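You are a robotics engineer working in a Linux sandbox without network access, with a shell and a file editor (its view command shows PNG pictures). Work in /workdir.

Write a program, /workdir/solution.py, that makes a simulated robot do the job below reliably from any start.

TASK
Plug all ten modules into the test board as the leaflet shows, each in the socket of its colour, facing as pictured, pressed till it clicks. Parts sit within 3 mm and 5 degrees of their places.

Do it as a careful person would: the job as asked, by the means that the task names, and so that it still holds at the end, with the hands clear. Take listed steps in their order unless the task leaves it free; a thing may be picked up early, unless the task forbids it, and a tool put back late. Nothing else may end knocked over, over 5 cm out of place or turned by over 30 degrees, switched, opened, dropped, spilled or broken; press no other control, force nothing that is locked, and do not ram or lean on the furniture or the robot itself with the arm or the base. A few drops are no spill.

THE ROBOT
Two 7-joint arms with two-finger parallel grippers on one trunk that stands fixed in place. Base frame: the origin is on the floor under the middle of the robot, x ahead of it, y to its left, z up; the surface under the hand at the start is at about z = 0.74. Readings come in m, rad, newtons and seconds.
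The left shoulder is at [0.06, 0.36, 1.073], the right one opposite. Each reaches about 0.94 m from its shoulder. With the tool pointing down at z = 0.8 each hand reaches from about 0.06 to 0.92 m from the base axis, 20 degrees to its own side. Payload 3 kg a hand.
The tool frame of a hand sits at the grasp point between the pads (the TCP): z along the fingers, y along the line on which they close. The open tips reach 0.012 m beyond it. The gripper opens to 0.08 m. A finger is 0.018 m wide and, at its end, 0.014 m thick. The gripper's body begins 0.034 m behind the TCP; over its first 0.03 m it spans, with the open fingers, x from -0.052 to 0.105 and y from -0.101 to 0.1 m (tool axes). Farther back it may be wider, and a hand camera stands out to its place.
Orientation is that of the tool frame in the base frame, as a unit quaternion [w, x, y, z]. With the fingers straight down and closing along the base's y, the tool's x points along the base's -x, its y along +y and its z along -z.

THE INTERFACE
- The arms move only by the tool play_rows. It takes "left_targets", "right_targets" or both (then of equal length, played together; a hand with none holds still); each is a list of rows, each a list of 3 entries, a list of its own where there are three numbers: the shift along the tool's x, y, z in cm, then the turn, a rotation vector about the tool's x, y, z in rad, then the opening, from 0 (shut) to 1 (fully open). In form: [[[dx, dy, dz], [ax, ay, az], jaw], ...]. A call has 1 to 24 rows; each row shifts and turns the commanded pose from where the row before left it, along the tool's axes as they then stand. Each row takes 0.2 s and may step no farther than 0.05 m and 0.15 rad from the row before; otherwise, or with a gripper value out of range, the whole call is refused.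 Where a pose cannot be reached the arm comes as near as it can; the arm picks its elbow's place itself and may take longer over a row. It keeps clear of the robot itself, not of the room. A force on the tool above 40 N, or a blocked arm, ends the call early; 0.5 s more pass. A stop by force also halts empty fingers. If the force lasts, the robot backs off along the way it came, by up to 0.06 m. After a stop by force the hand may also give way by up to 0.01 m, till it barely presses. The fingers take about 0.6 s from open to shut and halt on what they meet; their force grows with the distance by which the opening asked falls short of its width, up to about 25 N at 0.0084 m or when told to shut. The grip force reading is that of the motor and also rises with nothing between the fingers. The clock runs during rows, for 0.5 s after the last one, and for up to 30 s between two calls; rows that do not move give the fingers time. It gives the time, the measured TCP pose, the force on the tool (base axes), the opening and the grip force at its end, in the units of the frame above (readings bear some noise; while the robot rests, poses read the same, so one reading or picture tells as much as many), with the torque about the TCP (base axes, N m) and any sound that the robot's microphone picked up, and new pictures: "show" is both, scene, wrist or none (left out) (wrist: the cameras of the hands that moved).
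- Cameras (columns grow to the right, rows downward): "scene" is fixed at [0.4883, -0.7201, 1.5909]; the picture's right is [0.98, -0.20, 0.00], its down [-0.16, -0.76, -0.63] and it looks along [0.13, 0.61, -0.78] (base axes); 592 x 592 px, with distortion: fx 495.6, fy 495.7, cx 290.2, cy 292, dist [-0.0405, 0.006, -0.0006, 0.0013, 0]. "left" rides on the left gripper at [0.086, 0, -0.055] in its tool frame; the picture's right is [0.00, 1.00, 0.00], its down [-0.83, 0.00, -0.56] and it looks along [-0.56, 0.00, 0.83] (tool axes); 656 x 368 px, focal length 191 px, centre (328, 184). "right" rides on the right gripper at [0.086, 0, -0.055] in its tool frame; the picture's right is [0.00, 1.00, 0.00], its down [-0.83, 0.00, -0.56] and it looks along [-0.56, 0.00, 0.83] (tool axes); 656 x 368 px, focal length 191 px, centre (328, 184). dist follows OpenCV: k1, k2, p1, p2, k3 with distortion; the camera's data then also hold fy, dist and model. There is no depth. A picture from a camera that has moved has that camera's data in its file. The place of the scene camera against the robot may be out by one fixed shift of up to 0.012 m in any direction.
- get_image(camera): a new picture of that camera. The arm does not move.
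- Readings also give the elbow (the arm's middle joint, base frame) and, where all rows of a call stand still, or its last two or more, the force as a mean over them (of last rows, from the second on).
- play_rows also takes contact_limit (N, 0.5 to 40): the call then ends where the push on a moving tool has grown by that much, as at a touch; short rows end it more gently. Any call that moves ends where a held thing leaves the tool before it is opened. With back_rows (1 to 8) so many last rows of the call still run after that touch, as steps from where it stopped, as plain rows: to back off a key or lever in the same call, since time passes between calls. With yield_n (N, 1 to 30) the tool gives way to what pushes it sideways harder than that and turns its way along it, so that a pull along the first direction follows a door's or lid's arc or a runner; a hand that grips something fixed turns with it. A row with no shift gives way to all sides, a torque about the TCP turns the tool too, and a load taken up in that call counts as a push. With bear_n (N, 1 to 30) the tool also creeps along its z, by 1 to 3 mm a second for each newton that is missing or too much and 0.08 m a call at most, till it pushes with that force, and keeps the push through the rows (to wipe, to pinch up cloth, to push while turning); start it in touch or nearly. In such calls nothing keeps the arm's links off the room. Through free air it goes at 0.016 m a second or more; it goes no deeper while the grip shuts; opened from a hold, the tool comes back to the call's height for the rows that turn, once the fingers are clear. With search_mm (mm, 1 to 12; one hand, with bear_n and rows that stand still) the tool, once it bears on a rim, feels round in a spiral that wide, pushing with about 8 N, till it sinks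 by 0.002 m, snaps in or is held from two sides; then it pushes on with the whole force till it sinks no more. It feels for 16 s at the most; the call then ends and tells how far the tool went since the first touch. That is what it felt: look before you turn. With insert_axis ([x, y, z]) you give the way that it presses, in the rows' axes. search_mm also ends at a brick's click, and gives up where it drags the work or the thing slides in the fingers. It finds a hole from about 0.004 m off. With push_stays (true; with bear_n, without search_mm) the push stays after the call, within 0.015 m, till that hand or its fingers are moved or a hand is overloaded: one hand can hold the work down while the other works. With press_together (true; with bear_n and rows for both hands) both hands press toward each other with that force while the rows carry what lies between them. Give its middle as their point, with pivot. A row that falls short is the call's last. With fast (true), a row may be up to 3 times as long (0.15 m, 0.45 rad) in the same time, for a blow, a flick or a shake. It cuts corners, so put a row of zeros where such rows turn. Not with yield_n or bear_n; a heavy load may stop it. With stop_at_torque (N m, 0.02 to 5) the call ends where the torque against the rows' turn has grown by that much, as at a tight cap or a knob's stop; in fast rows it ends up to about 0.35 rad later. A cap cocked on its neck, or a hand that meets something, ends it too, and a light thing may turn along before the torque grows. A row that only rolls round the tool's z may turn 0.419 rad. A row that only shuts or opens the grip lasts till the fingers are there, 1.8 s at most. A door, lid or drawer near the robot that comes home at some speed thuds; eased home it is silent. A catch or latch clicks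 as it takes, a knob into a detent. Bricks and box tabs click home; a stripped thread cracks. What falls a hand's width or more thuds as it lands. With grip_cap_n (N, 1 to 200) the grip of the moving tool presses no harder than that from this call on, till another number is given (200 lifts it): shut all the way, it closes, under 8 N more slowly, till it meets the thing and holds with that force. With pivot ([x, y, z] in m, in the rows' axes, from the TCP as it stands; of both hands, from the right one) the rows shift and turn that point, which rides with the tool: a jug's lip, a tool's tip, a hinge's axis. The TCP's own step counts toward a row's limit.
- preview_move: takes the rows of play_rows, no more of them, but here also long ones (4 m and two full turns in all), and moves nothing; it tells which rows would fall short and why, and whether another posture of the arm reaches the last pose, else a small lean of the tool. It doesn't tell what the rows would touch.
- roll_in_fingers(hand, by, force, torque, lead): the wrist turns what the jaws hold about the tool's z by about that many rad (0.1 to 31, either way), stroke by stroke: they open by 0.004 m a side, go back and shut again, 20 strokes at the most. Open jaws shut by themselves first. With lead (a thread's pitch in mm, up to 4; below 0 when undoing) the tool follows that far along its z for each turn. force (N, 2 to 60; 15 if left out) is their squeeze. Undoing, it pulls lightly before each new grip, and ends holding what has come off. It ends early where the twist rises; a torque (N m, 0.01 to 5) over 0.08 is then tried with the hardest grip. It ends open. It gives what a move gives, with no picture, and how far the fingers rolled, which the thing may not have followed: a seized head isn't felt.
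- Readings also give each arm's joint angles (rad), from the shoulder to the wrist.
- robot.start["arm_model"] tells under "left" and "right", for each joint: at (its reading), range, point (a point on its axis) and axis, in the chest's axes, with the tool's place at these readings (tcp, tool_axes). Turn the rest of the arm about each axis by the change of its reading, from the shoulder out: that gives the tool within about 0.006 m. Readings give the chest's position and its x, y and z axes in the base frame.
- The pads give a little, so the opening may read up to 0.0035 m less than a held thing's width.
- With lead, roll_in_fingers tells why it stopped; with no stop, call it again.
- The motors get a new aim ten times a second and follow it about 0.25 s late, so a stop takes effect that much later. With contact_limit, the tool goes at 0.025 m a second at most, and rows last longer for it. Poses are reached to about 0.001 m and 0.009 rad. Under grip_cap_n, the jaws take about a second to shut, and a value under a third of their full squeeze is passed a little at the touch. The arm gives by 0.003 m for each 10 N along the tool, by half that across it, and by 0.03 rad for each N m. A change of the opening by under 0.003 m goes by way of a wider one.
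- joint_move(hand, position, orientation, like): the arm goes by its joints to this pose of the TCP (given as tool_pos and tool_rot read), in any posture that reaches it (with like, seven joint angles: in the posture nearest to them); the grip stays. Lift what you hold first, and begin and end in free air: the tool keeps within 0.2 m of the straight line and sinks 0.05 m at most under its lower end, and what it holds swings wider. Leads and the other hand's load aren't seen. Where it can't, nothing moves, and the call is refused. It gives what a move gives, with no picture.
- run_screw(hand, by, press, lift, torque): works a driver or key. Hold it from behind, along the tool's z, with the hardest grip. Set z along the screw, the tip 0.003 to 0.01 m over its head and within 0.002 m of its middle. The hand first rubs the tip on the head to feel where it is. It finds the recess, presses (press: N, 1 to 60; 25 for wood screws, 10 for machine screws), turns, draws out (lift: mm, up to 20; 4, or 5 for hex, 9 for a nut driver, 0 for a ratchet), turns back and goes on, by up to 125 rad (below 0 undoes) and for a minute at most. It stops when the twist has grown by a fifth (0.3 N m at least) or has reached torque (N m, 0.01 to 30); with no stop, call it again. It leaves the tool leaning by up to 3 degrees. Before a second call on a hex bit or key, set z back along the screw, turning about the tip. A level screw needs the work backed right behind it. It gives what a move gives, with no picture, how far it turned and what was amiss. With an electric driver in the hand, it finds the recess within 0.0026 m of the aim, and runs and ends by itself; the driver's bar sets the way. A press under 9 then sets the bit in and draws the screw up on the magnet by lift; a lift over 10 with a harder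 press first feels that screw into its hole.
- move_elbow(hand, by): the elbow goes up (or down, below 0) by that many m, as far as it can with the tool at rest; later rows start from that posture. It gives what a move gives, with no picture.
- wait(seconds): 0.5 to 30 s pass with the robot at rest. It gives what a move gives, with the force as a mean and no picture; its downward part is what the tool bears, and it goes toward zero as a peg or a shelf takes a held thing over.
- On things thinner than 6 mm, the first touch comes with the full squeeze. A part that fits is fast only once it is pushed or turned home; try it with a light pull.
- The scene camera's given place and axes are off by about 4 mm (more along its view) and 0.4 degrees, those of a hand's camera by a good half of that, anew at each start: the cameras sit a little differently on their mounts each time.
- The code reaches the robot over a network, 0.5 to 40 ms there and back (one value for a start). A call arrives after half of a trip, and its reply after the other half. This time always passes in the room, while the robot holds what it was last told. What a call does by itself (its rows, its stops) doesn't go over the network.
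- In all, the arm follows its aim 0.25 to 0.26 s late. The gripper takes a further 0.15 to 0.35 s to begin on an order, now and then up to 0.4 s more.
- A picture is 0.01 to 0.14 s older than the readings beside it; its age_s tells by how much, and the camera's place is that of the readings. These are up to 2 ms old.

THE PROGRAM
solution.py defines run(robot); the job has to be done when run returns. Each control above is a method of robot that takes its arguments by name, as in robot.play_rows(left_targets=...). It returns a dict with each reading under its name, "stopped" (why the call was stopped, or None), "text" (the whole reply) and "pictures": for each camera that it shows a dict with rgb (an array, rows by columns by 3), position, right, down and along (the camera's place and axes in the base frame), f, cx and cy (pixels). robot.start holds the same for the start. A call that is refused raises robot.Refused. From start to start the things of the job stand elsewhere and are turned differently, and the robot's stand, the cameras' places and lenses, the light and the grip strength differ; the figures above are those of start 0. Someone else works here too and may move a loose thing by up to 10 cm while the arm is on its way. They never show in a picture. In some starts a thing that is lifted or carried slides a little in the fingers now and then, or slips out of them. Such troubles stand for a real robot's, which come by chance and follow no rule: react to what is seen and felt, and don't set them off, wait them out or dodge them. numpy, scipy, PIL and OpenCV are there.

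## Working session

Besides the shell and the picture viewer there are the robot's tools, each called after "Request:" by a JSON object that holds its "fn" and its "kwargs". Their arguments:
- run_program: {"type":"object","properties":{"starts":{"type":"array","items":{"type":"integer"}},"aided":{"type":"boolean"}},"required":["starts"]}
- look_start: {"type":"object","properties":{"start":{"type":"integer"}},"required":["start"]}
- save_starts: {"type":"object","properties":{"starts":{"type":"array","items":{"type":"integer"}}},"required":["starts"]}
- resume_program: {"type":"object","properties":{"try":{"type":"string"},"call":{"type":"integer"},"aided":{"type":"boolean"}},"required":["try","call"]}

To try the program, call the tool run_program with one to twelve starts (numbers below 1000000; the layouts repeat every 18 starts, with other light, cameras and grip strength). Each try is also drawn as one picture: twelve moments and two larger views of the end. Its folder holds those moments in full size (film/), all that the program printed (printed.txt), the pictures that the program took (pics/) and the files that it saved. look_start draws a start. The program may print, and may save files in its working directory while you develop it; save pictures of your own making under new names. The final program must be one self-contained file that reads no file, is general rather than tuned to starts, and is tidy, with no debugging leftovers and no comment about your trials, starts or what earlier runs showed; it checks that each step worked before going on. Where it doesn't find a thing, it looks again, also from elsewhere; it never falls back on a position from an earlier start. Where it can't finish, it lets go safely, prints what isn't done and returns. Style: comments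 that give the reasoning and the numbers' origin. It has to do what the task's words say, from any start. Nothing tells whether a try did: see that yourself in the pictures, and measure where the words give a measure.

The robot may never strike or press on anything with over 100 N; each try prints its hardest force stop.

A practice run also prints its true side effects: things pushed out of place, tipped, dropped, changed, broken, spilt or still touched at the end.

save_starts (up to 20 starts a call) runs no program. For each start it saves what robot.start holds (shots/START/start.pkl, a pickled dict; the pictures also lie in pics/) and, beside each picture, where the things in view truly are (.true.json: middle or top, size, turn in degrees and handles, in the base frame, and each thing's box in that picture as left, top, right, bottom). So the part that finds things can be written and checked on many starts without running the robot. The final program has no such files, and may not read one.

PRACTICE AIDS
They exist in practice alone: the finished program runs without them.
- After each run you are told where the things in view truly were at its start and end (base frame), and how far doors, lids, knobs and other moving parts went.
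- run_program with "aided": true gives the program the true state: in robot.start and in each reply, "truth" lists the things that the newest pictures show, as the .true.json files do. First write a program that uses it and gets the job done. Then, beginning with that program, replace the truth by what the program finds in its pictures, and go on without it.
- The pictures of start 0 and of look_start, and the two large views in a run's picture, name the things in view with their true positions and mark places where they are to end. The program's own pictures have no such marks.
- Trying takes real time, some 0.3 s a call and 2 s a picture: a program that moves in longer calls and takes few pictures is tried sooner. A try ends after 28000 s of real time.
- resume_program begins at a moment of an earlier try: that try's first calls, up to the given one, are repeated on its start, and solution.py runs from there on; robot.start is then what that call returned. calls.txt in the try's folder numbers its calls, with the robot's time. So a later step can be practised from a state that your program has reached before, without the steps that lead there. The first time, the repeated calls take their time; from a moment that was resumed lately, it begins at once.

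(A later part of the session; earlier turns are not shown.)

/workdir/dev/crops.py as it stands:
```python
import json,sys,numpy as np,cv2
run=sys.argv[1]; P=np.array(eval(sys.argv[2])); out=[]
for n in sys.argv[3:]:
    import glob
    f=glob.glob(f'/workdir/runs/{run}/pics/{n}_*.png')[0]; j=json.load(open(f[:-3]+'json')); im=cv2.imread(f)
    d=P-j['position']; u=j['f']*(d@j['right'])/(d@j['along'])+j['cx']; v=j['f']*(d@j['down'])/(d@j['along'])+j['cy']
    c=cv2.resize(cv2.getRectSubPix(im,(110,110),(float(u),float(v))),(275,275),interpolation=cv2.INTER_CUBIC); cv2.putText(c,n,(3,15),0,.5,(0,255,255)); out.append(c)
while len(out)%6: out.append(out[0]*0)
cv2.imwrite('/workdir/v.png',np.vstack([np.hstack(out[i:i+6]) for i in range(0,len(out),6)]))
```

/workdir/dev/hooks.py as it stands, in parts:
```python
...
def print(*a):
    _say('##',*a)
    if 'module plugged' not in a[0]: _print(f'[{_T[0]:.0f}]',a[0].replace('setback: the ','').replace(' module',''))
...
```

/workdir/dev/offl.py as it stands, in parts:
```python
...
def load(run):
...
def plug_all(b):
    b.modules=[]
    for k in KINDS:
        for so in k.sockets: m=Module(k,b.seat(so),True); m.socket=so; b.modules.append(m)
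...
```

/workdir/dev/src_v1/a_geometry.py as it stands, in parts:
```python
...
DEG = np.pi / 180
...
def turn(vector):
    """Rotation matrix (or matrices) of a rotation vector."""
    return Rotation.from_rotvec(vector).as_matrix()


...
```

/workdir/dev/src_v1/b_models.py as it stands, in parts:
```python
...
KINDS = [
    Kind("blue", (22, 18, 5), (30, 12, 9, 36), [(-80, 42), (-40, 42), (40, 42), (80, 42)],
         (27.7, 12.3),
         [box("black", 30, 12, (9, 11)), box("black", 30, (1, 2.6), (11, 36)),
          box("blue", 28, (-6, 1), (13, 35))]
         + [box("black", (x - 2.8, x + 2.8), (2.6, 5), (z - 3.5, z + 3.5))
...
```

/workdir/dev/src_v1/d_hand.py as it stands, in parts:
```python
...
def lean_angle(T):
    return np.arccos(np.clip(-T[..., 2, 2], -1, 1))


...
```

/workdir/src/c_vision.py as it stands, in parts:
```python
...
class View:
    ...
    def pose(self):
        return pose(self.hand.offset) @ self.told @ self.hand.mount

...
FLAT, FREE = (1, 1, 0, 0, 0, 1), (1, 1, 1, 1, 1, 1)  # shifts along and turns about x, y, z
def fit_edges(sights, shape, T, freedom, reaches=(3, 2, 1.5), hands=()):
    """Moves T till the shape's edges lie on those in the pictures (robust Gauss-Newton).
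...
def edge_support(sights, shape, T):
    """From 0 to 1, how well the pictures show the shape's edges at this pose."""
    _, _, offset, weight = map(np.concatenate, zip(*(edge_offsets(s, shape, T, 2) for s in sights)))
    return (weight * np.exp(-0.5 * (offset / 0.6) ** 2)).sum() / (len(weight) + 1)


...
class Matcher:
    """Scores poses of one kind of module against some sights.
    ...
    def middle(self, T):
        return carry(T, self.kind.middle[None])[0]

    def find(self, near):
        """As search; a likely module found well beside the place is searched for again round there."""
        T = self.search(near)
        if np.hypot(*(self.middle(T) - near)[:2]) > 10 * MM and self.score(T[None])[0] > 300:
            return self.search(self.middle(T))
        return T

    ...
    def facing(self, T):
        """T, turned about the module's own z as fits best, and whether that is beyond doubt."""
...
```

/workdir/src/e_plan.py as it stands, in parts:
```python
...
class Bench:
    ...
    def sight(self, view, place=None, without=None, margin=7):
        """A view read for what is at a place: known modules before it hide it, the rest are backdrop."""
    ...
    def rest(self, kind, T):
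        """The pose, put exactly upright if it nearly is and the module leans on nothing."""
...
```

View /workdir/v.png

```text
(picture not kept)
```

```bash
cd /workdir && cat src/e_plan.py
```

```text
# ------------------------------------------------------------------ clearance

ORIGIN = GRID[0, 0] * (1, 1, 0)  # of the height maps; they cover the grid in cells of 1 mm
CRUISE = 70 * MM  # over the table; plugged modules stand 53 mm high
WRIST = 60 * MM * spread(400)[200:]  # the underside of the wrist's housing


def stamp(heights, shape, T):
    """Raises a height map to the shape's top."""
    corners = (carry(T, shape.corners) - ORIGIN)[:, :2] / MM
    (i0, j0), (i1, j1) = np.clip([corners.min(0), corners.max(0) + 1], 0, heights.shape).astype(int)
    cells = np.stack(np.meshgrid(np.arange(i0, i1), np.arange(j0, j1), [0], indexing="ij"), -1)
    starts = carry(inverse(T), ORIGIN + cells.reshape(-1, 3) * MM + (TABLE + 1) * Z)
    tops = 1 - shape.entries(starts, -T[2:3, :3]).min(1).reshape(cells.shape[:2])
    heights[i0:i1, j0:j1] = np.maximum(heights[i0:i1, j0:j1], tops)


def surface_points(solids, step):
    """Points about a step apart all over the solids, with their corners."""
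    points = []
    for triangle in np.concatenate([solid.triangles for solid in solids]):
        n = int(2 * np.linalg.norm(np.ptp(triangle, axis=0)) / step) + 1
        points += list(np.array([(i, j, n - i - j) for i in range(n + 1) for j in range(n + 1 - i)]) @ triangle / n)
    _, kept = np.unique(np.round(np.array(points) / step), axis=0, return_index=True)
    return np.vstack([solid.corners for solid in solids] + [np.array(points)[kept]])


@functools.lru_cache(None)
def finger_points(inner, outer):
    return surface_points(hand_shape(inner, outer).solids[3:], 4 * MM)


BODY_POINTS = surface_points(hand_shape(OPEN, OPEN).solids[:3], 11 * MM)


def headroom(heights, P, points):
    """How far the points, at each of the poses P, stay above a height map."""
    parts = []
    for part in np.array_split(np.float32(P), 1 + len(P) // 1000):
        world = carry(part, np.float32(points))
        under = sample(heights, (world - np.float32(ORIGIN))[..., 1::-1] * 1000, cv2.INTER_NEAREST)
        parts.append((world[..., 2] - TABLE - under).min(-1))
    return np.concatenate(parts)


class Relief:
    """The heights of everything on the table, widened by what the poses may be off.

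    A hand that is clear of a height map can also come and go straight up and down.
    """

    def __init__(self, ground, things=()):
        heights = ground.copy()
        for shape, T in things:
            stamp(heights, shape, T)
        self.tight, self.roomy = (cv2.dilate(heights, round_brush(mm)) for mm in (2, 7))

    def squeeze(self, hand, P, inner, outer):
        """A cost for how closely the hand passes things at these poses; infinite if it touches."""
        fingers = finger_points(inner, outer)
        cost, tips = np.full(len(P), np.inf), headroom(self.tight, P, fingers)
        free = tips > 0.3 * MM
        P = P[free]
        body = np.minimum(headroom(self.roomy, P, BODY_POINTS),
                          headroom(self.roomy, pose(hand.wrist(P)[0]), WRIST))
        cost[free] = (np.clip(1 - tips[free] / (3 * MM), 0, None) + np.clip(1 - body / (10 * MM), 0, None)
                      + 0.6 * (headroom(self.roomy, P, fingers) < 0) + np.where(body > 0.5 * MM, 0, np.inf))
        return cost


def aloft(hand, P, height=CRUISE, slide=10 * MM):
    """The poses, raised where the hand or its load would hang lower than that over the table.

    The load may have slid down in the fingers.
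    """
    lowest = carry(P, hand_shape(0, OPEN).corners)[..., 2].min(-1)
    if hand.load:
        lowest = np.minimum(lowest, carry(P @ inverse(hand.grip), hand.load.kind.hull)[..., 2].min(-1) - slide)
    return raised(P, np.maximum(TABLE + height - lowest, 0))


def route(hand, relief, start, goal):
    """A path from a station to above the goal at a safe height, or None.

    Where the leaflet is in the way of a turning hand, or the arm is too short for it, the hand
    comes back toward the robot to turn.
    """
    ends = [start, hand.station(goal)]
    for height, pull in itertools.product((CRUISE, CRUISE + 0.04), (0, 0.06, 0.12, 0.2)):
        a, b = (np.r_[aloft(hand, glide([end])[0], height)[:3, 3], end[3:]] for end in ends)
        via = [end - np.r_[unit((end[:3] - hand.shoulder) * (1, 1, 0)) * pull, 0, 0, 0, 0] for end in (a, b)]
        across = aloft(hand, glide([a, *via, b]), height)
        spare = SPAN - np.linalg.norm(hand.wrist(across)[0] - hand.shoulder, axis=-1)
        if spare[1:].min(initial=1) > 0 and np.isfinite(relief.squeeze(hand, across[1:], 0, OPEN)).all():
            return np.concatenate([glide([start, a]), across[1:]])
    return None


def cheapest(cost, P, count=5):
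    """Indices of the cheapest poses, leaving out those that are turned much like an earlier one."""
    cost = cost.copy()
    for _ in range(count):
        if np.isfinite(cost).any():
            k = cost.argmin()
            yield k
            cost[angle_between(P, P[k]) < 14 * DEG] = np.inf


def shortlist(cost, count):
    """Indices of at most so many of the lowest finite costs."""
    return np.argsort(cost)[:min(count, np.isfinite(cost).sum())]


# ------------------------------------------------------------------ the bench

class Module:
    """A module that has been found; sure tells whether its facing is beyond doubt."""

    def __init__(self, kind, T, sure):
        self.kind, self.pose, self.sure = kind, T, sure
        self.socket = None  # once it is plugged
        self.checked = False  # whether it has been looked at since then
        self.judged = False  # whether it has been decided if it must be moved early
        self.moved = False  # whether the robot has put it where it is

    @property
    def middle(self):
        return carry(self.pose, self.kind.middle[None])[0]


class Bench:
    """What is known of the things on the table."""

    def __init__(self):
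        self.board = self.leaflet = self.region = None
        self.fixtures, self.modules = [], []
        self.ground = np.zeros(np.multiply(GRID.shape[:2], round(CELL / MM)), np.float32)

    def seat(self, socket):
        """The pose of a module that is plugged into this socket."""
        return self.board @ pose((socket[0] * MM, socket[1] * MM, SEAT))

    def loose(self, kind=None):
        return [m for m in self.modules if m.socket is None and kind in (None, m.kind)]

    def plugged(self):
        return [m for m in self.modules if m.socket]

    def vacant(self, kind):
        return [s for s in kind.sockets if all(m.socket != s for m in self.modules)]

    def missing(self):
        return [kind for kind in KINDS if len(self.loose(kind)) < len(self.vacant(kind))]

    def knows(self, middle):
        return any(np.linalg.norm(module.middle - middle) < 10 * MM for module in self.modules)

    def in_socket(self, module):
        return any(np.linalg.norm((self.seat(socket) - module.pose)[:3, 3]) < 7 * MM for socket in module.kind.sockets)

    def relief(self, without=None, filled=()):
        """The relief without one module, and with more sockets (kind, socket) taken as filled."""
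        return Relief(self.ground, [(m.kind.shape, m.pose) for m in self.modules if m is not without]
                      + [(kind.shape, self.seat(socket)) for kind, socket in filled])

    def sight(self, view, place=None, without=None, margin=7):
        """A view read for what is at a place: known modules before it hide it, the rest are backdrop."""
        reach = np.inf if place is None else np.linalg.norm(place - view.eye)
        before, behind = [(LEAFLET, self.leaflet)], list(self.fixtures)
        for module in self.modules:
            if module is not without:
                near = np.linalg.norm(module.middle - view.eye) < reach
                (before if near else behind).append((module.kind.shape, module.pose))
        return Sight(view, behind, before, margin)

    def shows(self, views):
        """Whether the fixtures are where these views show them. Right fits get 0.4 to 0.7."""
        sights = [Sight(view) for view in views]
        return bool(self.fixtures) and all(edge_support(sights, *fixture) > 0.25 for fixture in self.fixtures)

    def find_fixtures(self, views):
        """Finds the mat, the leaflet, the board and the holders in the views of a survey."""
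        sights = [Sight(view) for view in views]
        mat, self.leaflet = find_mat(sights), find_leaflet(sights)
        free = mat & ~in_rectangle(GRID, self.leaflet, (-400, 400), (0, 400))
        green = [np.clip(s.odds("green") - np.maximum(s.odds("grey"), 0), 0, None) for s in sights]
        self.board = find_plate(sights, from_above(sights, green, 16 * MM) * free, BOARD, BOARD.solids[1])
        for module in self.plugged():
            module.pose = self.seat(module.socket)
        self.fixtures = [(BOARD, self.board)]
        grey = from_above(sights, [s.odds("grey") for s in sights], 6 * MM)
        for holder in HOLDERS:
            free &= ~covered(*self.fixtures[-1])
            self.fixtures.append((holder, find_plate(sights, np.where(free, grey, -1), holder, holder.solids[0])))
        self.map_out(sights, mat)

    def calibrate(self, views, hands):
        """Fits the cameras' mounts and the hands' offsets so that all views agree on the board."""
        fit_edges([Sight(view) for view in views], BOARD, self.board, FLAT,
                  (8, 6, 5, 4, 3, 3, 2, 2, 1.5, 1.5), hands)

    def map_out(self, sights, mat):
        """Maps the heights of all but the modules, and the region where modules can lie.

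        Anything broad that is not known, like the stock bin, counts as 100 mm high, and all
        beside and behind the mat as a wall.
        """
        known = np.any([covered(*thing) for thing in self.fixtures + [(LEAFLET, self.leaflet)]], 0)
        strange = from_above(sights, [ODD + 4 - s.likelihood("mat") for s in sights], 0) > 0
        clutter = ndimage.binary_opening(strange & ~grown(known, 12), round_brush(10))
        heights = np.where(mat, 0.1 * clutter, 0.5) * (GRID[..., 0] > 0.36)
        reach = np.hypot(GRID[..., 0] - 0.06, abs(GRID[..., 1]) - 0.36) < 0.92  # from the shoulders
        self.region = (ndimage.binary_erosion(mat & ~clutter, round_brush(12)) & reach
                       & ~covered(LEAFLET, self.leaflet))
        self.ground = cv2.resize(np.float32(heights), self.ground.shape[::-1], interpolation=cv2.INTER_NEAREST)
        stamp(self.ground, LEAFLET, self.leaflet @ pose((0, -10 * MM, 0)))  # its pose is the least sure
        for shape, T in self.fixtures:
            stamp(self.ground, shape, T)

    def rest(self, kind, T):
        """The pose, put exactly upright if it nearly is and the module leans on nothing."""
        tilt = np.arccos(np.clip(T[2, 2], -1, 1))
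        upright = T @ pose(kind.middle) @ pose(rotation=turn(unit(np.cross(Z, T[2, :3])) * tilt)) @ pose(-kind.middle)
        levels = TABLE + np.array([0, 6, 16]) * MM  # the mat, a plate, the board or a pocket's rim
        gaps = levels - upright[2, 3]
        if tilt > 8 * DEG or abs(gaps).min() > 2 * MM:
            return T
        upright = raised(upright, gaps[abs(gaps).argmin()])
        body = kind.shape.points[kind.shape.points[:, 2] > 8.9 * MM]
        return upright if tilt < 3 * DEG or headroom(self.relief().tight, upright[None], body) > 0 else T


# ------------------------------------------------------------------- planning

Plan = collections.namedtuple("Plan", "cost hand module grip width opening socket")

PAD = np.array([(x, 0, z) for x in range(-8, 9, 2) for z in range(-5, 12, 2)]) * MM  # 4 mm2 each
MOST_LEAN = 66 * DEG  # beyond this the wrist comes too near the table
RELEASE = 6  # mm by which the fingers open to let go
# How a module may be put down, and at what cost: upright, or on a side on the way to that.
STANCES = [(0, np.eye(3))] + [(8, turn(s * axis * np.pi / 2)) for s in (-1, 1) for axis in (X, Y)]


def held_width(kind, axis):
    """The width in mm that the fingers close on across the module's x or y (0, 1)."""
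    return round(2 * kind.body[1, axis] / MM)


def square(G):
    """Whether grips close across the module's x or y; only then does it keep its pose in them."""
    return abs(G[..., :2, 1]).max(-1) > 0.9999


@functools.lru_cache(None)
def grips(kind, axis):
    """The ways to hold a module across its x or y (0, 1): tool poses in the module's frame,
    the pads' area of contact in mm2, and how far its middle lies beside the pin's axis."""
    beside, height, pitch = (a.ravel() for a in np.meshgrid(
        np.arange(-24, 25, 2) * MM, np.arange(2, 45, 2) * MM, np.arange(-180, 180, 5) * DEG))
    G = pose(np.stack([beside, 0 * beside, height], 1), DOWN @ turn(np.outer(pitch, Y)))
    x, _, z = np.moveaxis(carry(np.float32(G), np.float32(PAD)), -1, 0)
    touch = (abs(x) < kind.body[1, 1 - axis]) & (kind.body[0, 2] < z) & (z < kind.body[1, 2])
    area = 4 * touch.sum(1)
    offset = abs((x * touch).sum(1)) * 4 / np.maximum(area, 1)
    G, area, offset = (a[area >= 40] for a in (G, area, offset))
    G = np.concatenate([pose(rotation=turn(Z * np.pi * (half + (1 - axis) / 2))) @ G for half in (0, 1)])
    fits = carry(inverse(G), kind.hull)[..., 2].min(1) > -31 * MM  # the palm is 34 mm up
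    return G[fits], np.tile(area, 2)[fits], np.tile(offset, 2)[fits]


def pinches(module):
    """Grips that close level on whatever of the module comes between the pads, near its middle:
    tool poses in the module's frame, widths (mm), and costs for how likely it is to twist out."""
    points = carry(module.pose, surface_points(module.kind.shape.solids, 2 * MM)) - module.middle
    shifts = np.array([(x, 0, -z) for x in range(-6, 7, 3) for z in range(2, 15, 3)]) * MM
    found = []
    for yaw, pitch in itertools.product(np.arange(0, 360, 10) * DEG, np.arange(-36, 37, 18) * DEG):
        R = attitude(yaw) @ turn(pitch * Y)
        for shift in shifts:
            local = points @ R - shift
            local = local[(abs(local[:, 0]) < 9 * MM) & (local[:, 2] < 12 * MM)]
            if len(local) > len(points) / 5:
                low, high = local[:, 1].min(), local[:, 1].max()
                a, b = (local[abs(local[:, 1] - side) < 1.5 * MM].mean(0) for side in (low, high))
                cost = 6 * np.hypot(*(a - b)[::2]) / (high - low) + 0.15 * np.linalg.norm(shift) / MM
                found.append((pose(module.middle + R @ (shift + Y * (low + high) / 2), R), (high - low) / MM, cost))
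    P, widths, costs = map(np.array, zip(*found))
    return inverse(module.pose) @ P, 2 * np.int32(np.ceil(widths / 2)), costs


def stood(kind, R):
    """The module's pose when it rests on the table in this rotation, its middle over the origin."""
    return pose(-(R @ kind.middle) * (1, 1, 0) + (TABLE - (kind.hull @ R[2]).min()) * Z, R)


def stance_costs(kind, G):
    """For each stance and grip, the cost of putting the module down so on the open mat.

    The last stance is the last resort: anyhow, with the tool straight down.
    """
    corners, costs = hand_shape(0, OPEN).corners, []
    for cost, R in STANCES:
        P = stood(kind, R) @ G
        room = (P[:, 2, :3] @ corners.T).min(1) + P[:, 2, 3] - TABLE
        cost = cost + (lean_angle(P) / (50 * DEG)) ** 2 + np.clip(1 - room / (6 * MM), 0, None)
        costs.append(np.where((room > 1 * MM) & (lean_angle(P) < MOST_LEAN) & square(G), cost, np.inf))
    return np.array(costs + [np.full(len(G), 16)])


class Planner:
    """Chooses where to look from, how to grip and where to put down, by adding up costs."""

    def __init__(self, bench, hands):
        self.bench, self.hands = bench, hands
        self.failed = []  # tool poses at which a grip went wrong

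    def pick_costs(self, hand, relief, module, G, width, cost):
        """Adds the cost of picking the module up to each grip's, and gives the openings (mm).

        The fingers pass 8 mm to each side of the module, or 4 mm where there is no room.
        """
        P = module.pose @ G
        cost = cost + hand.strain(P) + (lean_angle(P) / (40 * DEG)) ** 2
        for T in self.failed:
            cost += 2 * ((angle_between(P, T) < 20 * DEG) & (np.linalg.norm(P[:, :3, 3] - T[:3, 3], axis=1) < 0.01))
        corners = hand_shape(width, width + 8).corners
        cost[headroom(relief.tight, P, corners) < 0] = np.inf
        best, squeeze = shortlist(cost, 1500), np.full((2, len(G)), np.inf)
        squeeze[0, best] = relief.squeeze(hand, P[best], width, width + 16)
        squeeze[1, best] = relief.squeeze(hand, P[best], width, width + 8) + 0.3
        return cost + squeeze.min(0), width + 16 - 8 * squeeze.argmin(0)

    def plug_plans(self, module, sockets, filled=()):
        """Ways to take the module straight into one of the sockets, once others are filled.

        To bear the push, the pads must hold it well, right over its pin and nearly from above.
        The yellow plug has the stiffest latch, and would tip if held by its narrow sides.
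        """
        kind, relief, plans = module.kind, self.bench.relief(module), []
        later = self.bench.relief(module, filled) if filled else relief
        over = np.array([raised(self.bench.seat(socket), RIM - SEAT + 1 * MM) for socket in sockets])
        sockets = list(itertools.compress(sockets, headroom(relief.tight, over, kind.shape.points) > 0))
        for hand, axis in itertools.product(self.hands, (1,) if kind.name == "yellow" else (0, 1)):
            G, area, offset = grips(kind, axis)
            firm = (area >= 110) & (offset < 2.5 * MM) & (lean_angle(G) < 31 * DEG)
            G, width = G[firm], held_width(kind, axis)
            cost = 150 / area[firm] + 0.2 * offset[firm] / MM + (lean_angle(G) / (20 * DEG)) ** 2
            cost, opening = self.pick_costs(hand, later, module, G, width, cost)
            for socket in sockets:
                P = self.bench.seat(socket) @ G
                total = cost + hand.strain(P) + 0.05 * abs(hand.wrist(P)[1] - hand.wrist(module.pose @ G)[1])
                best = np.isfinite(total)
                # The module may slide 2 mm up between the pads under the push.
                total[best] += relief.squeeze(hand, raised(P[best], -2 * MM), width, width + RELEASE)
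                plans += [Plan(total[k], hand, module, G[k], width, opening[k], socket)
                          for k in cheapest(total, P, 3)]
        return plans

    def lift_plans(self, module, relief, G, width, cost):
        """The best of these grips for each hand."""
        for hand in self.hands if len(G) else ():
            total, opening = self.pick_costs(hand, relief, module, G, width, cost)
            yield from (Plan(total[k], hand, module, G[k], width, opening[k], None) for k in cheapest(total, G))

    def move_plans(self, module):
        """Ways to take the module to the open mat, upright if that can be done in one go."""
        relief, plans = self.bench.relief(module), []
        for axis in (0, 1):
            G, area, offset = grips(module.kind, axis)
            cost = 150 / area + 0.03 * offset / MM + stance_costs(module.kind, G).min(0)
            usable = lean_angle(module.pose @ G) < MOST_LEAN
            plans += self.lift_plans(module, relief, G[usable], held_width(module.kind, axis), cost[usable])
        return plans

    def pinch_plans(self, module):
        """Ways to take the module there anyhow, for when its flat sides cannot be got at."""
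        relief, (G, widths, cost) = self.bench.relief(module), pinches(module)
        return [plan for width in np.unique(widths).tolist()
                for plan in self.lift_plans(module, relief, G[widths == width], width, cost[widths == width])]

    def berths(self, hand):
        """Poses at which to put down what the hand holds, best first.

        They lie well away from other things and near the middle that both hands reach. An
        upright module is turned like the board, so that the wrist can follow from there to the
        socket; one on its side is turned so that it is easiest to stand up next.
        """
        kind, relief = hand.load.kind, self.bench.relief()
        stances = [R for _, R in STANCES] + [DOWN @ hand.grip[:3, :3].T]
        stance = stood(kind, stances[stance_costs(kind, hand.grip[None]).argmin()])
        stance = aloft(hand, stance @ hand.grip, 0, 0) @ inverse(hand.grip)
        room = cv2.distanceTransform(np.uint8(relief.tight < 1 * MM), cv2.DIST_L2, 5)[::4, ::4] * MM
        usable = (self.bench.region & (room > 45 * MM) & (GRID[..., 0] > 0.38))[::5, ::5]
        spots, room = GRID[::5, ::5][usable] * (1, 1, 0), room[::5, ::5][usable]
        yaws = np.arange(-180, 180, 15) * DEG
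        T = pose(spots[:, None], turn(np.outer(yaws, Z)) @ self.bench.board[:3, :3]) @ stance
        cost = (4 * np.linalg.norm(spots - (0.52, 0, 0), axis=1) + np.clip(1 - room / 0.08, 0, None))[:, None]
        lying = stance[2, 2] < 0.9
        T, cost = T.reshape(-1, 4, 4), (cost + 0.15 * abs(yaws) * (not lying)).ravel()
        cost += hand.strain(T @ hand.grip)
        width = round(float(hand.read("gripper_width")) / MM)
        best = shortlist(cost, 3000)
        T, cost = T[best], cost[best] + relief.squeeze(hand, raised(T[best], 1 * MM) @ hand.grip, width, width + 16)
        best = list(cheapest(cost, T, len(yaws)))
        for k in best if lying else ():
            cost[k] += min([plan.cost for plan in self.move_plans(Module(kind, T[k], True))], default=20)
        return [T[k] for k in sorted(best, key=cost.__getitem__)]

    def viewpoints(self, hand, relief, target, views, distance):
        """Tool poses, best first, that show the target from other sides than the views do."""
        leans = [(0, 0, 0)] + [(lean * np.cos(a), lean * np.sin(a), 0)
                               for lean in (20 * DEG, 40 * DEG) for a in np.arange(8) * np.pi / 4]
        R = np.concatenate([attitude(np.arange(24) * 15 * DEG, lean) for lean in leans])
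        sides = np.array([(np.sin(z) * np.cos(a), np.sin(z) * np.sin(a), np.cos(z))
                          for z in np.radians([25, 40, 52]) for a in np.arange(12) * 30 * DEG])
        seen = -sides @ (R @ LENS[:3, :3])  # the target's direction in the camera's frame
        row = seen[..., 1] / seen[..., 2]
        i, j = np.nonzero((seen[..., 2] > 0.7) & (-0.65 < row) & (row < 0.12))  # above the fingers
        R, sides, centred = R[i], sides[j], seen[i, j, 2]
        P = pose(target + sides * distance - R @ LENS[:3, 3], R)
        back = (aloft(hand, P)[:, 2, 3] - P[:, 2, 3]) / sides[:, 2]
        P[:, :3, 3] += sides * back[:, None]
        rays = pose(target, np.eye(3) * sides[:, None])
        hidden = headroom(relief.tight, rays, np.outer(np.arange(30, 150, 4) * MM, (1, 1, 1))) < 0
        cost = (hand.strain(P) + 0.15 * abs(hand.wrist(P)[1] - hand.read("joint angles")[6]) + 0.6 * lean_angle(P)
                + 1 - centred + 10 * back + abs(sides[:, 2] - 0.77) + 1.5 * hidden
                + 0.1 * DICE.random(len(P)))  # so that looking again does not repeat a mistake
        for view in views:
            cost += 2 * np.clip(sides @ unit(view.eye - target), 0, 1) ** 3
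        best = shortlist(cost, 600)
        P, cost = P[best], cost[best] + 2 * relief.squeeze(hand, raised(P[best], -10 * MM), 0, OPEN)
        return [P[k] for k in cheapest(cost, P, 8)]
```

```bash
cd /workdir && cat > dev/t313.py <<'E'
from offl import *
b,V=load('026_start313'); k=KINDS[1]
def yaw(T): return np.degrees(np.arctan2(T[1,0],T[0,0]))
print('board',yaw(b.board))
spot=np.array([0.609,-0.398,0.764])
for ids in ([213,217,221],[651],[213,217,221,651]):
  S=[b.sight(V[i],spot) for i in ids]
  if len(ids)==3:
    for rep in range(4):
      M=Matcher(k,S); T=M.find(spot); T2,sure=M.facing(T); T3=b.rest(k,T2); print(ids,round(yaw(T),1),round(yaw(T2),1),sure,round(yaw(T3),1),M.middle(T3).round(4),np.degrees(np.arccos(T2[2,2])).round(1))
  for y0 in (-96,-90,-84,-78,-72):
    T0=pose(T3[:3,3],turn(Z*y0*DEG))
    Tf=fit_edges(S,k.shape,T0,FLAT,(3,2,1.5,1.5,1.5)); print(ids,y0,round(yaw(Tf),1),round(edge_support(S,k.shape,Tf),3))
P=V[651].tool; print('tool y axis',P[:3,1],np.degrees(np.arctan2(P[1,1],P[0,1])),P[:3,3],np.degrees(lean_angle(P)))
plug_all(b); m=b.modules[4]
for ids in ([686,690,694],[729,732,735],[920,923,926,929,933,936]):
  S=[b.sight(V[i],m.middle,m,3) for i in ids]
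  for y0 in (-8,0,8):
    T=fit_edges(S,k.shape,m.pose@pose(rotation=turn(Z*y0*DEG)),FREE,(4,3,2,1.5)); print(ids,y0,round(yaw(T),1),round(edge_support(S,k.shape,T),3))
E
cd dev && python t313.py; cd ..; python dev/crops.py 026_start313 "[0.609,-0.398,0.764]" 213 217 221 651; ls runs | wc -l; nproc
```

```text
board -90.01759868310977
[213, 217, 221] -84.8 -84.3 True -84.3 [ 0.6103 -0.3979  0.77  ] 0.3
[213, 217, 221] -84.1 -84.2 True -84.2 [ 0.6103 -0.3979  0.77  ] 0.2
[213, 217, 221] -84.4 -84.3 True -84.3 [ 0.6103 -0.3979  0.77  ] 0.3
[213, 217, 221] -84.1 -84.2 True -84.3 [ 0.6103 -0.3979  0.77  ] 0.2
[213, 217, 221] -96 -84.1 0.608
[213, 217, 221] -90 -84.1 0.608
[213, 217, 221] -84 -84.1 0.608
[213, 217, 221] -78 -84.1 0.608
[213, 217, 221] -72 -84.1 0.608
[651] -96 -84.1 0.599
[651] -90 -84.1 0.596
[651] -84 -84.1 0.595
[651] -78 -84.1 0.6
[651] -72 -84.1 0.599
[213, 217, 221, 651] -96 -83.9 0.589
[213, 217, 221, 651] -90 -83.9 0.589
[213, 217, 221, 651] -84 -83.9 0.589
[213, 217, 221, 651] -78 -83.9 0.589
[213, 217, 221, 651] -72 -83.9 0.589
tool y axis [-0.99444946 -0.10508166 -0.00530273] -173.9680433722556 [ 0.61103803 -0.39431219  0.80356483] 0.40595285903507716
[686, 690, 694] -8 -84.2 0.545
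[686, 690, 694] 0 -83.8 0.545
[686, 690, 694] 8 -83.7 0.543
[729, 732, 735] -8 -96.8 0.344
[729, 732, 735] 0 -85.7 0.414
[729, 732, 735] 8 -83.0 0.416
[920, 923, 926, 929, 933, 936] -8 -85.2 0.575
[920, 923, 926, 929, 933, 936] 0 -85.2 0.577
[920, 923, 926, 929, 933, 936] 8 -85.2 0.575
97
2
```

View /workdir/v.png

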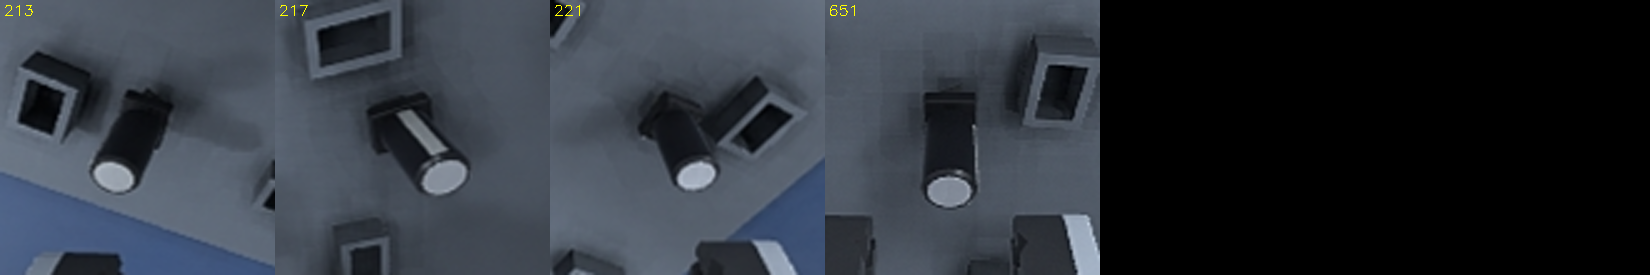

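```bash
cd /workdir && cat dev/hooks.py; ls dev; cat dev/x_intr.py; cat dev/ed.py
```

```text
# ---- development hooks (not part of the final program)
import pickle as _pk, time as _tm, traceback as _tb, sys as _sys
_EL=[]; _CAP=[3800]; _LOG=[]; _PICS=[]; _T=[None]; _TR=[]; _t0=_tm.time()
def _say(*a):
    open('log.txt','a').write(f'[{_T[0]:6.1f}] '+' '.join(str(x) for x in a)+'\n')
_print=print
def print(*a):
    _say('##',*a)
    if 'module plugged' not in a[0]: _print(f'[{_T[0]:.0f}]',a[0].replace('setback: the ','').replace(' module',''))
def _r(a,n=1): return np.round(np.asarray(a,float),n).tolist()
def _err(A,B):
    e=inverse(A)@B; return _r(e[:3,3]*1e3),_r(np.degrees(turn_vector(e[:3,:3])))
def _true(kind,T):
    best=None
    for t in _TR:
        if t['name'].split()[0]==kind.name and max(t['size'])<0.05:
            c=carry(T,np.array([[0,0,t['size'][2]/2]]))[0]-t['centre']
            if best is None or np.linalg.norm(c)<np.linalg.norm(best[0]): best=(c,t)
    if best is None: return 'notruth'
    c,t=best; tilt=np.degrees(np.arccos(np.clip(T[2,2],-1,1)))
    return f"TRUE d{_r(c*1e3)} yaw{np.degrees(near_angle(np.arctan2(T[1,0],T[0,0])-t['yaw']*DEG,0)):.0f} tilt{tilt:.0f}/{t.get('tilt')}"
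class _Robot:
    def __init__(s,r): s.r=r; s.start=r.start; s.Refused=r.Refused; _T[0]=r.start['t']; s.n=0
    def __getattr__(s,name):
        def call(**k):
            s.n+=1
            if _T[0]>_CAP[0]: _CAP[0]=1e9; raise Stuck('dev time cap')
            try: out=getattr(s.r,name)(**k)
            except s.Refused as e: _say('REFUSED',name,e); raise
            _T[0]=out.get('t',_T[0])
            if out.get('truth') is not None and name=='get_image':
                t=out['truth']; _TR[:]=t['things'] if isinstance(t,dict) else t
            if name=='play_rows':
                side='left' if 'left_targets' in k else 'right'; opt={a:b for a,b in k.items() if not a.endswith('targets')}
                extra=[l for l in out['text'].split('\n') if l.startswith(('heard','stopped','the ','stops'))]
                _say(f'  c{s.n} {side[0]} {len(k[side+"_targets"])}r',{a:b for a,b in opt.items() if a!='insert_axis'} or '',out[side+'_tool_pos'],'F',out[side+'_contact_force'],'w',out[side+'_gripper_width'],*(e[:110] for e in extra))
                el=out[side+'_elbow']; q=out[side+'_joint angles']; _EL.append((_T[0],side,el,q,out[side+'_tool_pos']))
                if abs(el[1])>0.5 or el[2]<1.0: _say('ELBOW',side,el,q)
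                for w in ('leant','blocked'):
                    if w in out['text']: _say('CONTACT',out['text'][out['text'].index(w)-80:][:220].replace('\n',' | ')); _print(f'[{_T[0]:.0f}] CONTACT',w)
            elif name=='preview_move':
                if 'every row is in reach' not in out['text']: _say('  preview:',out['text'][:260].replace('\n',' | '))
            elif name=='joint_move': _say(f'joint_move',out['stopped'],[e[2:4] for e in _EL if e[1]==k['hand']][-1],out[k['hand']+'_joint angles'])
            return out
        return call
def _wrap(cls,name,before=None,after=None):
    f=getattr(cls,name)
    def g(*a,**k):
        if before: before(*a,**k)
        out=f(*a,**k)
        if after: after(out,*a,**k)
        return out
    setattr(cls,name,g)
def _look(v,h):
    v.id=len(_PICS); _PICS.append(dict(side=h.side,f=v.focal,centre=v.centre,told=v.told,width=v.width,truth=list(_TR),t=_T[0])); _say(f'  pic {v.id}')
_wrap(Hand,'look',after=_look)
def _state(job): return dict(mods=[(m.kind.name,m.pose,m.socket) for m in job.bench.modules],fix=[T for _,T in job.bench.fixtures],leaf=job.bench.leaflet,hands={h.side:(h.mount,h.offset,h.balance) for h in job.hands})
_JOB=[None]
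def _rec(tag,m,T,**k): _LOG.append(dict(tag=tag,kind=m.kind.name,pics=[s.view.id for s in m.sights],T=T,state=_state(_JOB[0]),t=_T[0],**k))
def _bel(out,m,T):
    if out<100: return
    _rec('believes',m,T,out=out); _say('merit',int(out),m.kind.name,_r(T[:3,3],3),'up',_r(T[2,:3],2),int(m.score(T[None],True)[0]),_r(m.colours(T)),_r(edge_support(m.sights,m.kind.shape,T),2))
_wrap(Matcher,'merit',after=_bel)
def _conf(out,m,T):
    seen=fit_edges(m.sights,m.kind.shape,T,FREE); mid=carry(np.array([T,seen]),m.kind.middle[None])[:,0]
    _rec('confirms',m,T,out=out); _say('confirms',out,m.kind.name,'off',[_r(np.linalg.norm(np.diff(s.view.project(mid),axis=0))) for s in m.sights],_r(m.colours(seen)),_r(edge_support(m.sights,m.kind.shape,seen),2),_true(m.kind,T))
_wrap(Matcher,'confirms',after=_conf)
def _inhand(tag,h):
    v=h.look(); T=h.pose@inverse(h.grip); _LOG.append(dict(tag=tag,kind=h.load.kind.name,pics=[v.id],T=T,grip=h.grip,state=_state(_JOB[0]),t=_T[0])); _say(tag,h.load.kind.name,_true(h.load.kind,T))
_wrap(Job,'pick',after=lambda o,j,p:_inhand('lifted',p.hand))
_wrap(Job,'bring',after=lambda o,j,h,*a:_inhand('inhand',h))
def _plugged(o,j,h,so):
    h.look(); m=[m for m in j.bench.modules if m.socket==so][0]; _say('seated',m.kind.name,_true(m.kind,m.pose))
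_wrap(Job,'plug',after=_plugged)
def _sits(out,m,seat):
    _rec('sits',m,seat,out=out); seen=fit_edges(m.sights,m.kind.shape,seat,FREE,(4,3,2,1.5)); _say('sits',_r(out,2),m.kind.name,len(m.sights),_err(seat,seen),_r(edge_support(m.sights,m.kind.shape,seen),2),_true(m.kind,seat))
_wrap(Matcher,'misfit',after=_sits)
_wrap(Matcher,'facing',after=lambda out,m,T:(_rec('facing',m,out[0],out=out[1]),_say('facing',m.kind.name,out[1],len(m.sights),_true(m.kind,out[0]))))
_wrap(Job,'pick',before=lambda j,p:_say('PICK',p.module.kind.name,p.hand.side,f'cost {p.cost:.1f} axis {int(abs(p.grip[1,1])>.5) if square(p.grip) else "PINCH"} w {p.width} pitch {lean_angle(p.grip)/DEG:.0f} lean {lean_angle(p.module.pose@p.grip)/DEG:.0f}',_r(p.grip[:3,3]*1e3),'open',p.opening,'socket',p.socket,'goal',_r((p.module.pose@p.grip)[:3,3],4)))
_wrap(Job,'bring',after=lambda out,j,h,*a:_say('brought',_r(out[:3,3],4),'up',_r(out[2,:3],2),'tcp goal',_r((out@h.grip)[:3,3],4),f'lean {lean_angle(out@h.grip)/DEG:.0f}'))
for _n in ('survey','put_down','inspect','recover','park'): _wrap(Job,_n,before=lambda j,*a,_n=_n,**k:(_n!='park' or [h for h in j.out if h is not k.get('but')]) and _say(_n.upper()))
_wrap(Job,'follow_lead',before=lambda j,s:_say('LEAD',_r(s,3)))
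_wrap(Job,'recognise',before=lambda j,v,s,*k:_say('RECOGNISE',_r(s,3)))
_wrap(Job,'__init__',after=lambda o,j,r:_JOB.__setitem__(0,j))
_wrap(Bench,'shows',after=lambda o,b,v:b.fixtures and _say('shows',o,[_r(edge_support([Sight(x) for x in v],*f),2) for f in b.fixtures],'board',_r(b.board[:3,3],4),[_r(h.offset*1e3) for h in _JOB[0].hands]))
_run=run
def run(robot):
    r=_Robot(robot)
    try: _run(r)
    except Exception: _print(_tb.format_exc()[-1200:])
    _print(f'end t={_T[0]:.0f} calls {r.n} pics {len(_PICS)} real {_tm.time()-_t0:.0f} cpu {_tm.process_time():.0f} rss {__import__("resource").getrusage(0).ru_maxrss//1000}')
    _pk.dump(dict(el=_EL,log=_LOG,pics=_PICS,state=_state(_JOB[0]),ground=_JOB[0].bench.ground.astype(np.float16),region=_JOB[0].bench.region,start={k:v for k,v in robot.start.items() if k!='pictures'}),open('job.pkl','wb'))
L
am.py
am2.py
ba.py
brd.py
cache
col.pkl
collect_main.py
colours.py
colstat.py
crops.py
data.py
dbg1.py
dbg2.py
dbg3.py
ed.py
em.py
env.py
faces.py
final_v1.py
fing.py
fit.py
fitboard.py
fitmods.py
fitunder.py
geo.py
gripfail.py
handmask.py
he11.npy
hooks.py
jl.py
lab.pkl
label.py
lay.py
laypic.py
leaf.py
lib0.py
m11.pkl
models.py
mods.py
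mon.sh
mont.py
off.py
offl.py
orb.py
orth.py
ortho.py
paintfit.py
perhand.py
picl.py
pock.py
purp.py
pushes.py
show.py
showmod.py
showodds.py
src_v1
t293.py
t313.py
tbench.py
tblk.py
tblk2.py
tchain.py
tconf.py
tdrop.py
tdrop2.py
tdrop3.py
tfix.py
tfk.py
tfk2.py
tilts.py
tleaf.py
tmap.py
tmem.py
tmem2.py
tmod.py
tones.py
tpinch.py
tpl.py
tplan.py
truefit.py
tsit.py
tsit2.py
tsit3.py
tsit4.py
tsp2.py
tsp3.py
tspots.py
unused.py
x_drop.py
x_flip.py
x_intr.py
x_prov.py
x_stress.py
x_tilt.py
yel.py
_RNG=np.random.default_rng(int(_tm.time()*1e3)%100000); _DONE=set(); _pn=Job.plug_next
def _intrude(j,kind):
    b=j.bench; cands=[m for m in b.loose() if KINDS.index(m.kind)>KINDS.index(kind) and m.pose[2,2]>.99 and m.kind.name not in('blue',)]
    tgt=b.loose(kind)[0]; so=b.vacant(kind)[0]; mode=_RNG.integers(3)
    for m in sorted(cands,key=lambda m:np.linalg.norm(m.middle-b.board[:3,3])):
        plans=sorted([p for p in j.planner.move_plans(m) if lean_angle(p.grip)<.4],key=lambda p:p.cost)
        for p in plans[:3]:
            rel=b.relief(m); opts=[]
            for a in np.arange(0,6.28,.3):
              for r in (np.arange(18,36,2) if mode else [0]):
                for yaw in np.arange(0,6.28,.52):
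                    c=(tgt.middle if mode==2 else b.seat(so)[:3,3])+r*MM*np.array([np.cos(a),np.sin(a),0])
                    T=pose((c[0],c[1],TABLE+.1),turn(yaw*Z)); T[2,3]-=headroom(rel.tight if mode==2 else b.ground,T[None],m.kind.shape.points)[0]
                    if T[2,3]>TABLE+(.026 if mode==0 else .017): continue
                    P=(T@p.grip)[None]; cost=p.hand.strain(P)[0]+r*.3+_RNG.random()
                    opts.append((cost,T))
            opts=[T for c,T in sorted(opts,key=lambda o:o[0])[:150] if np.isfinite(c+rel.squeeze(p.hand,raised(T,1*MM)[None]@p.grip,p.width,p.width+8)[0])][:5]
            if not opts: continue
            old=m.pose.copy(); j.turn_to(p.hand); j.pick(p); h=p.hand
            T=j.bring(h,opts,8*MM); h.feel_to(raised(T,-3*MM)@h.grip,1.5); j.let_go(h); j.rise(h)
            m.pose=old; m.judged=True; b.modules.append(m); print(f'DEV intruder {m.kind.name} mode {mode} for {kind.name} at {_r(T[:3,3],3)}'); return
def _plug_next(j,kind):
    if kind.name in('blue','black','purple') and kind.name not in _DONE and (kind.name!='blue' or len(j.bench.vacant(kind))==1):
        _DONE.add(kind.name); _intrude(j,kind)
    return _pn(j,kind)
Job.plug_next=_plug_next
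def sub(f,a,b):
    s=open(f).read(); assert s.count(a)==1,(f,a,s.count(a)); open(f,'w').write(s.replace(a,b))
def cut(f,a,b,new=''):
    s=open(f).read(); assert s.count(a)==1,(f,a,s.count(a)); i=s.index(a); j=s.index(b,i) if b else len(s); open(f,'w').write(s[:i]+new+s[j:])
a,b,c,d,e,f=['/workdir/src/'+n for n in('a_geometry.py','b_models.py','c_vision.py','d_hand.py','e_plan.py','f_job.py')]; h='/workdir/dev/hooks.py'
```

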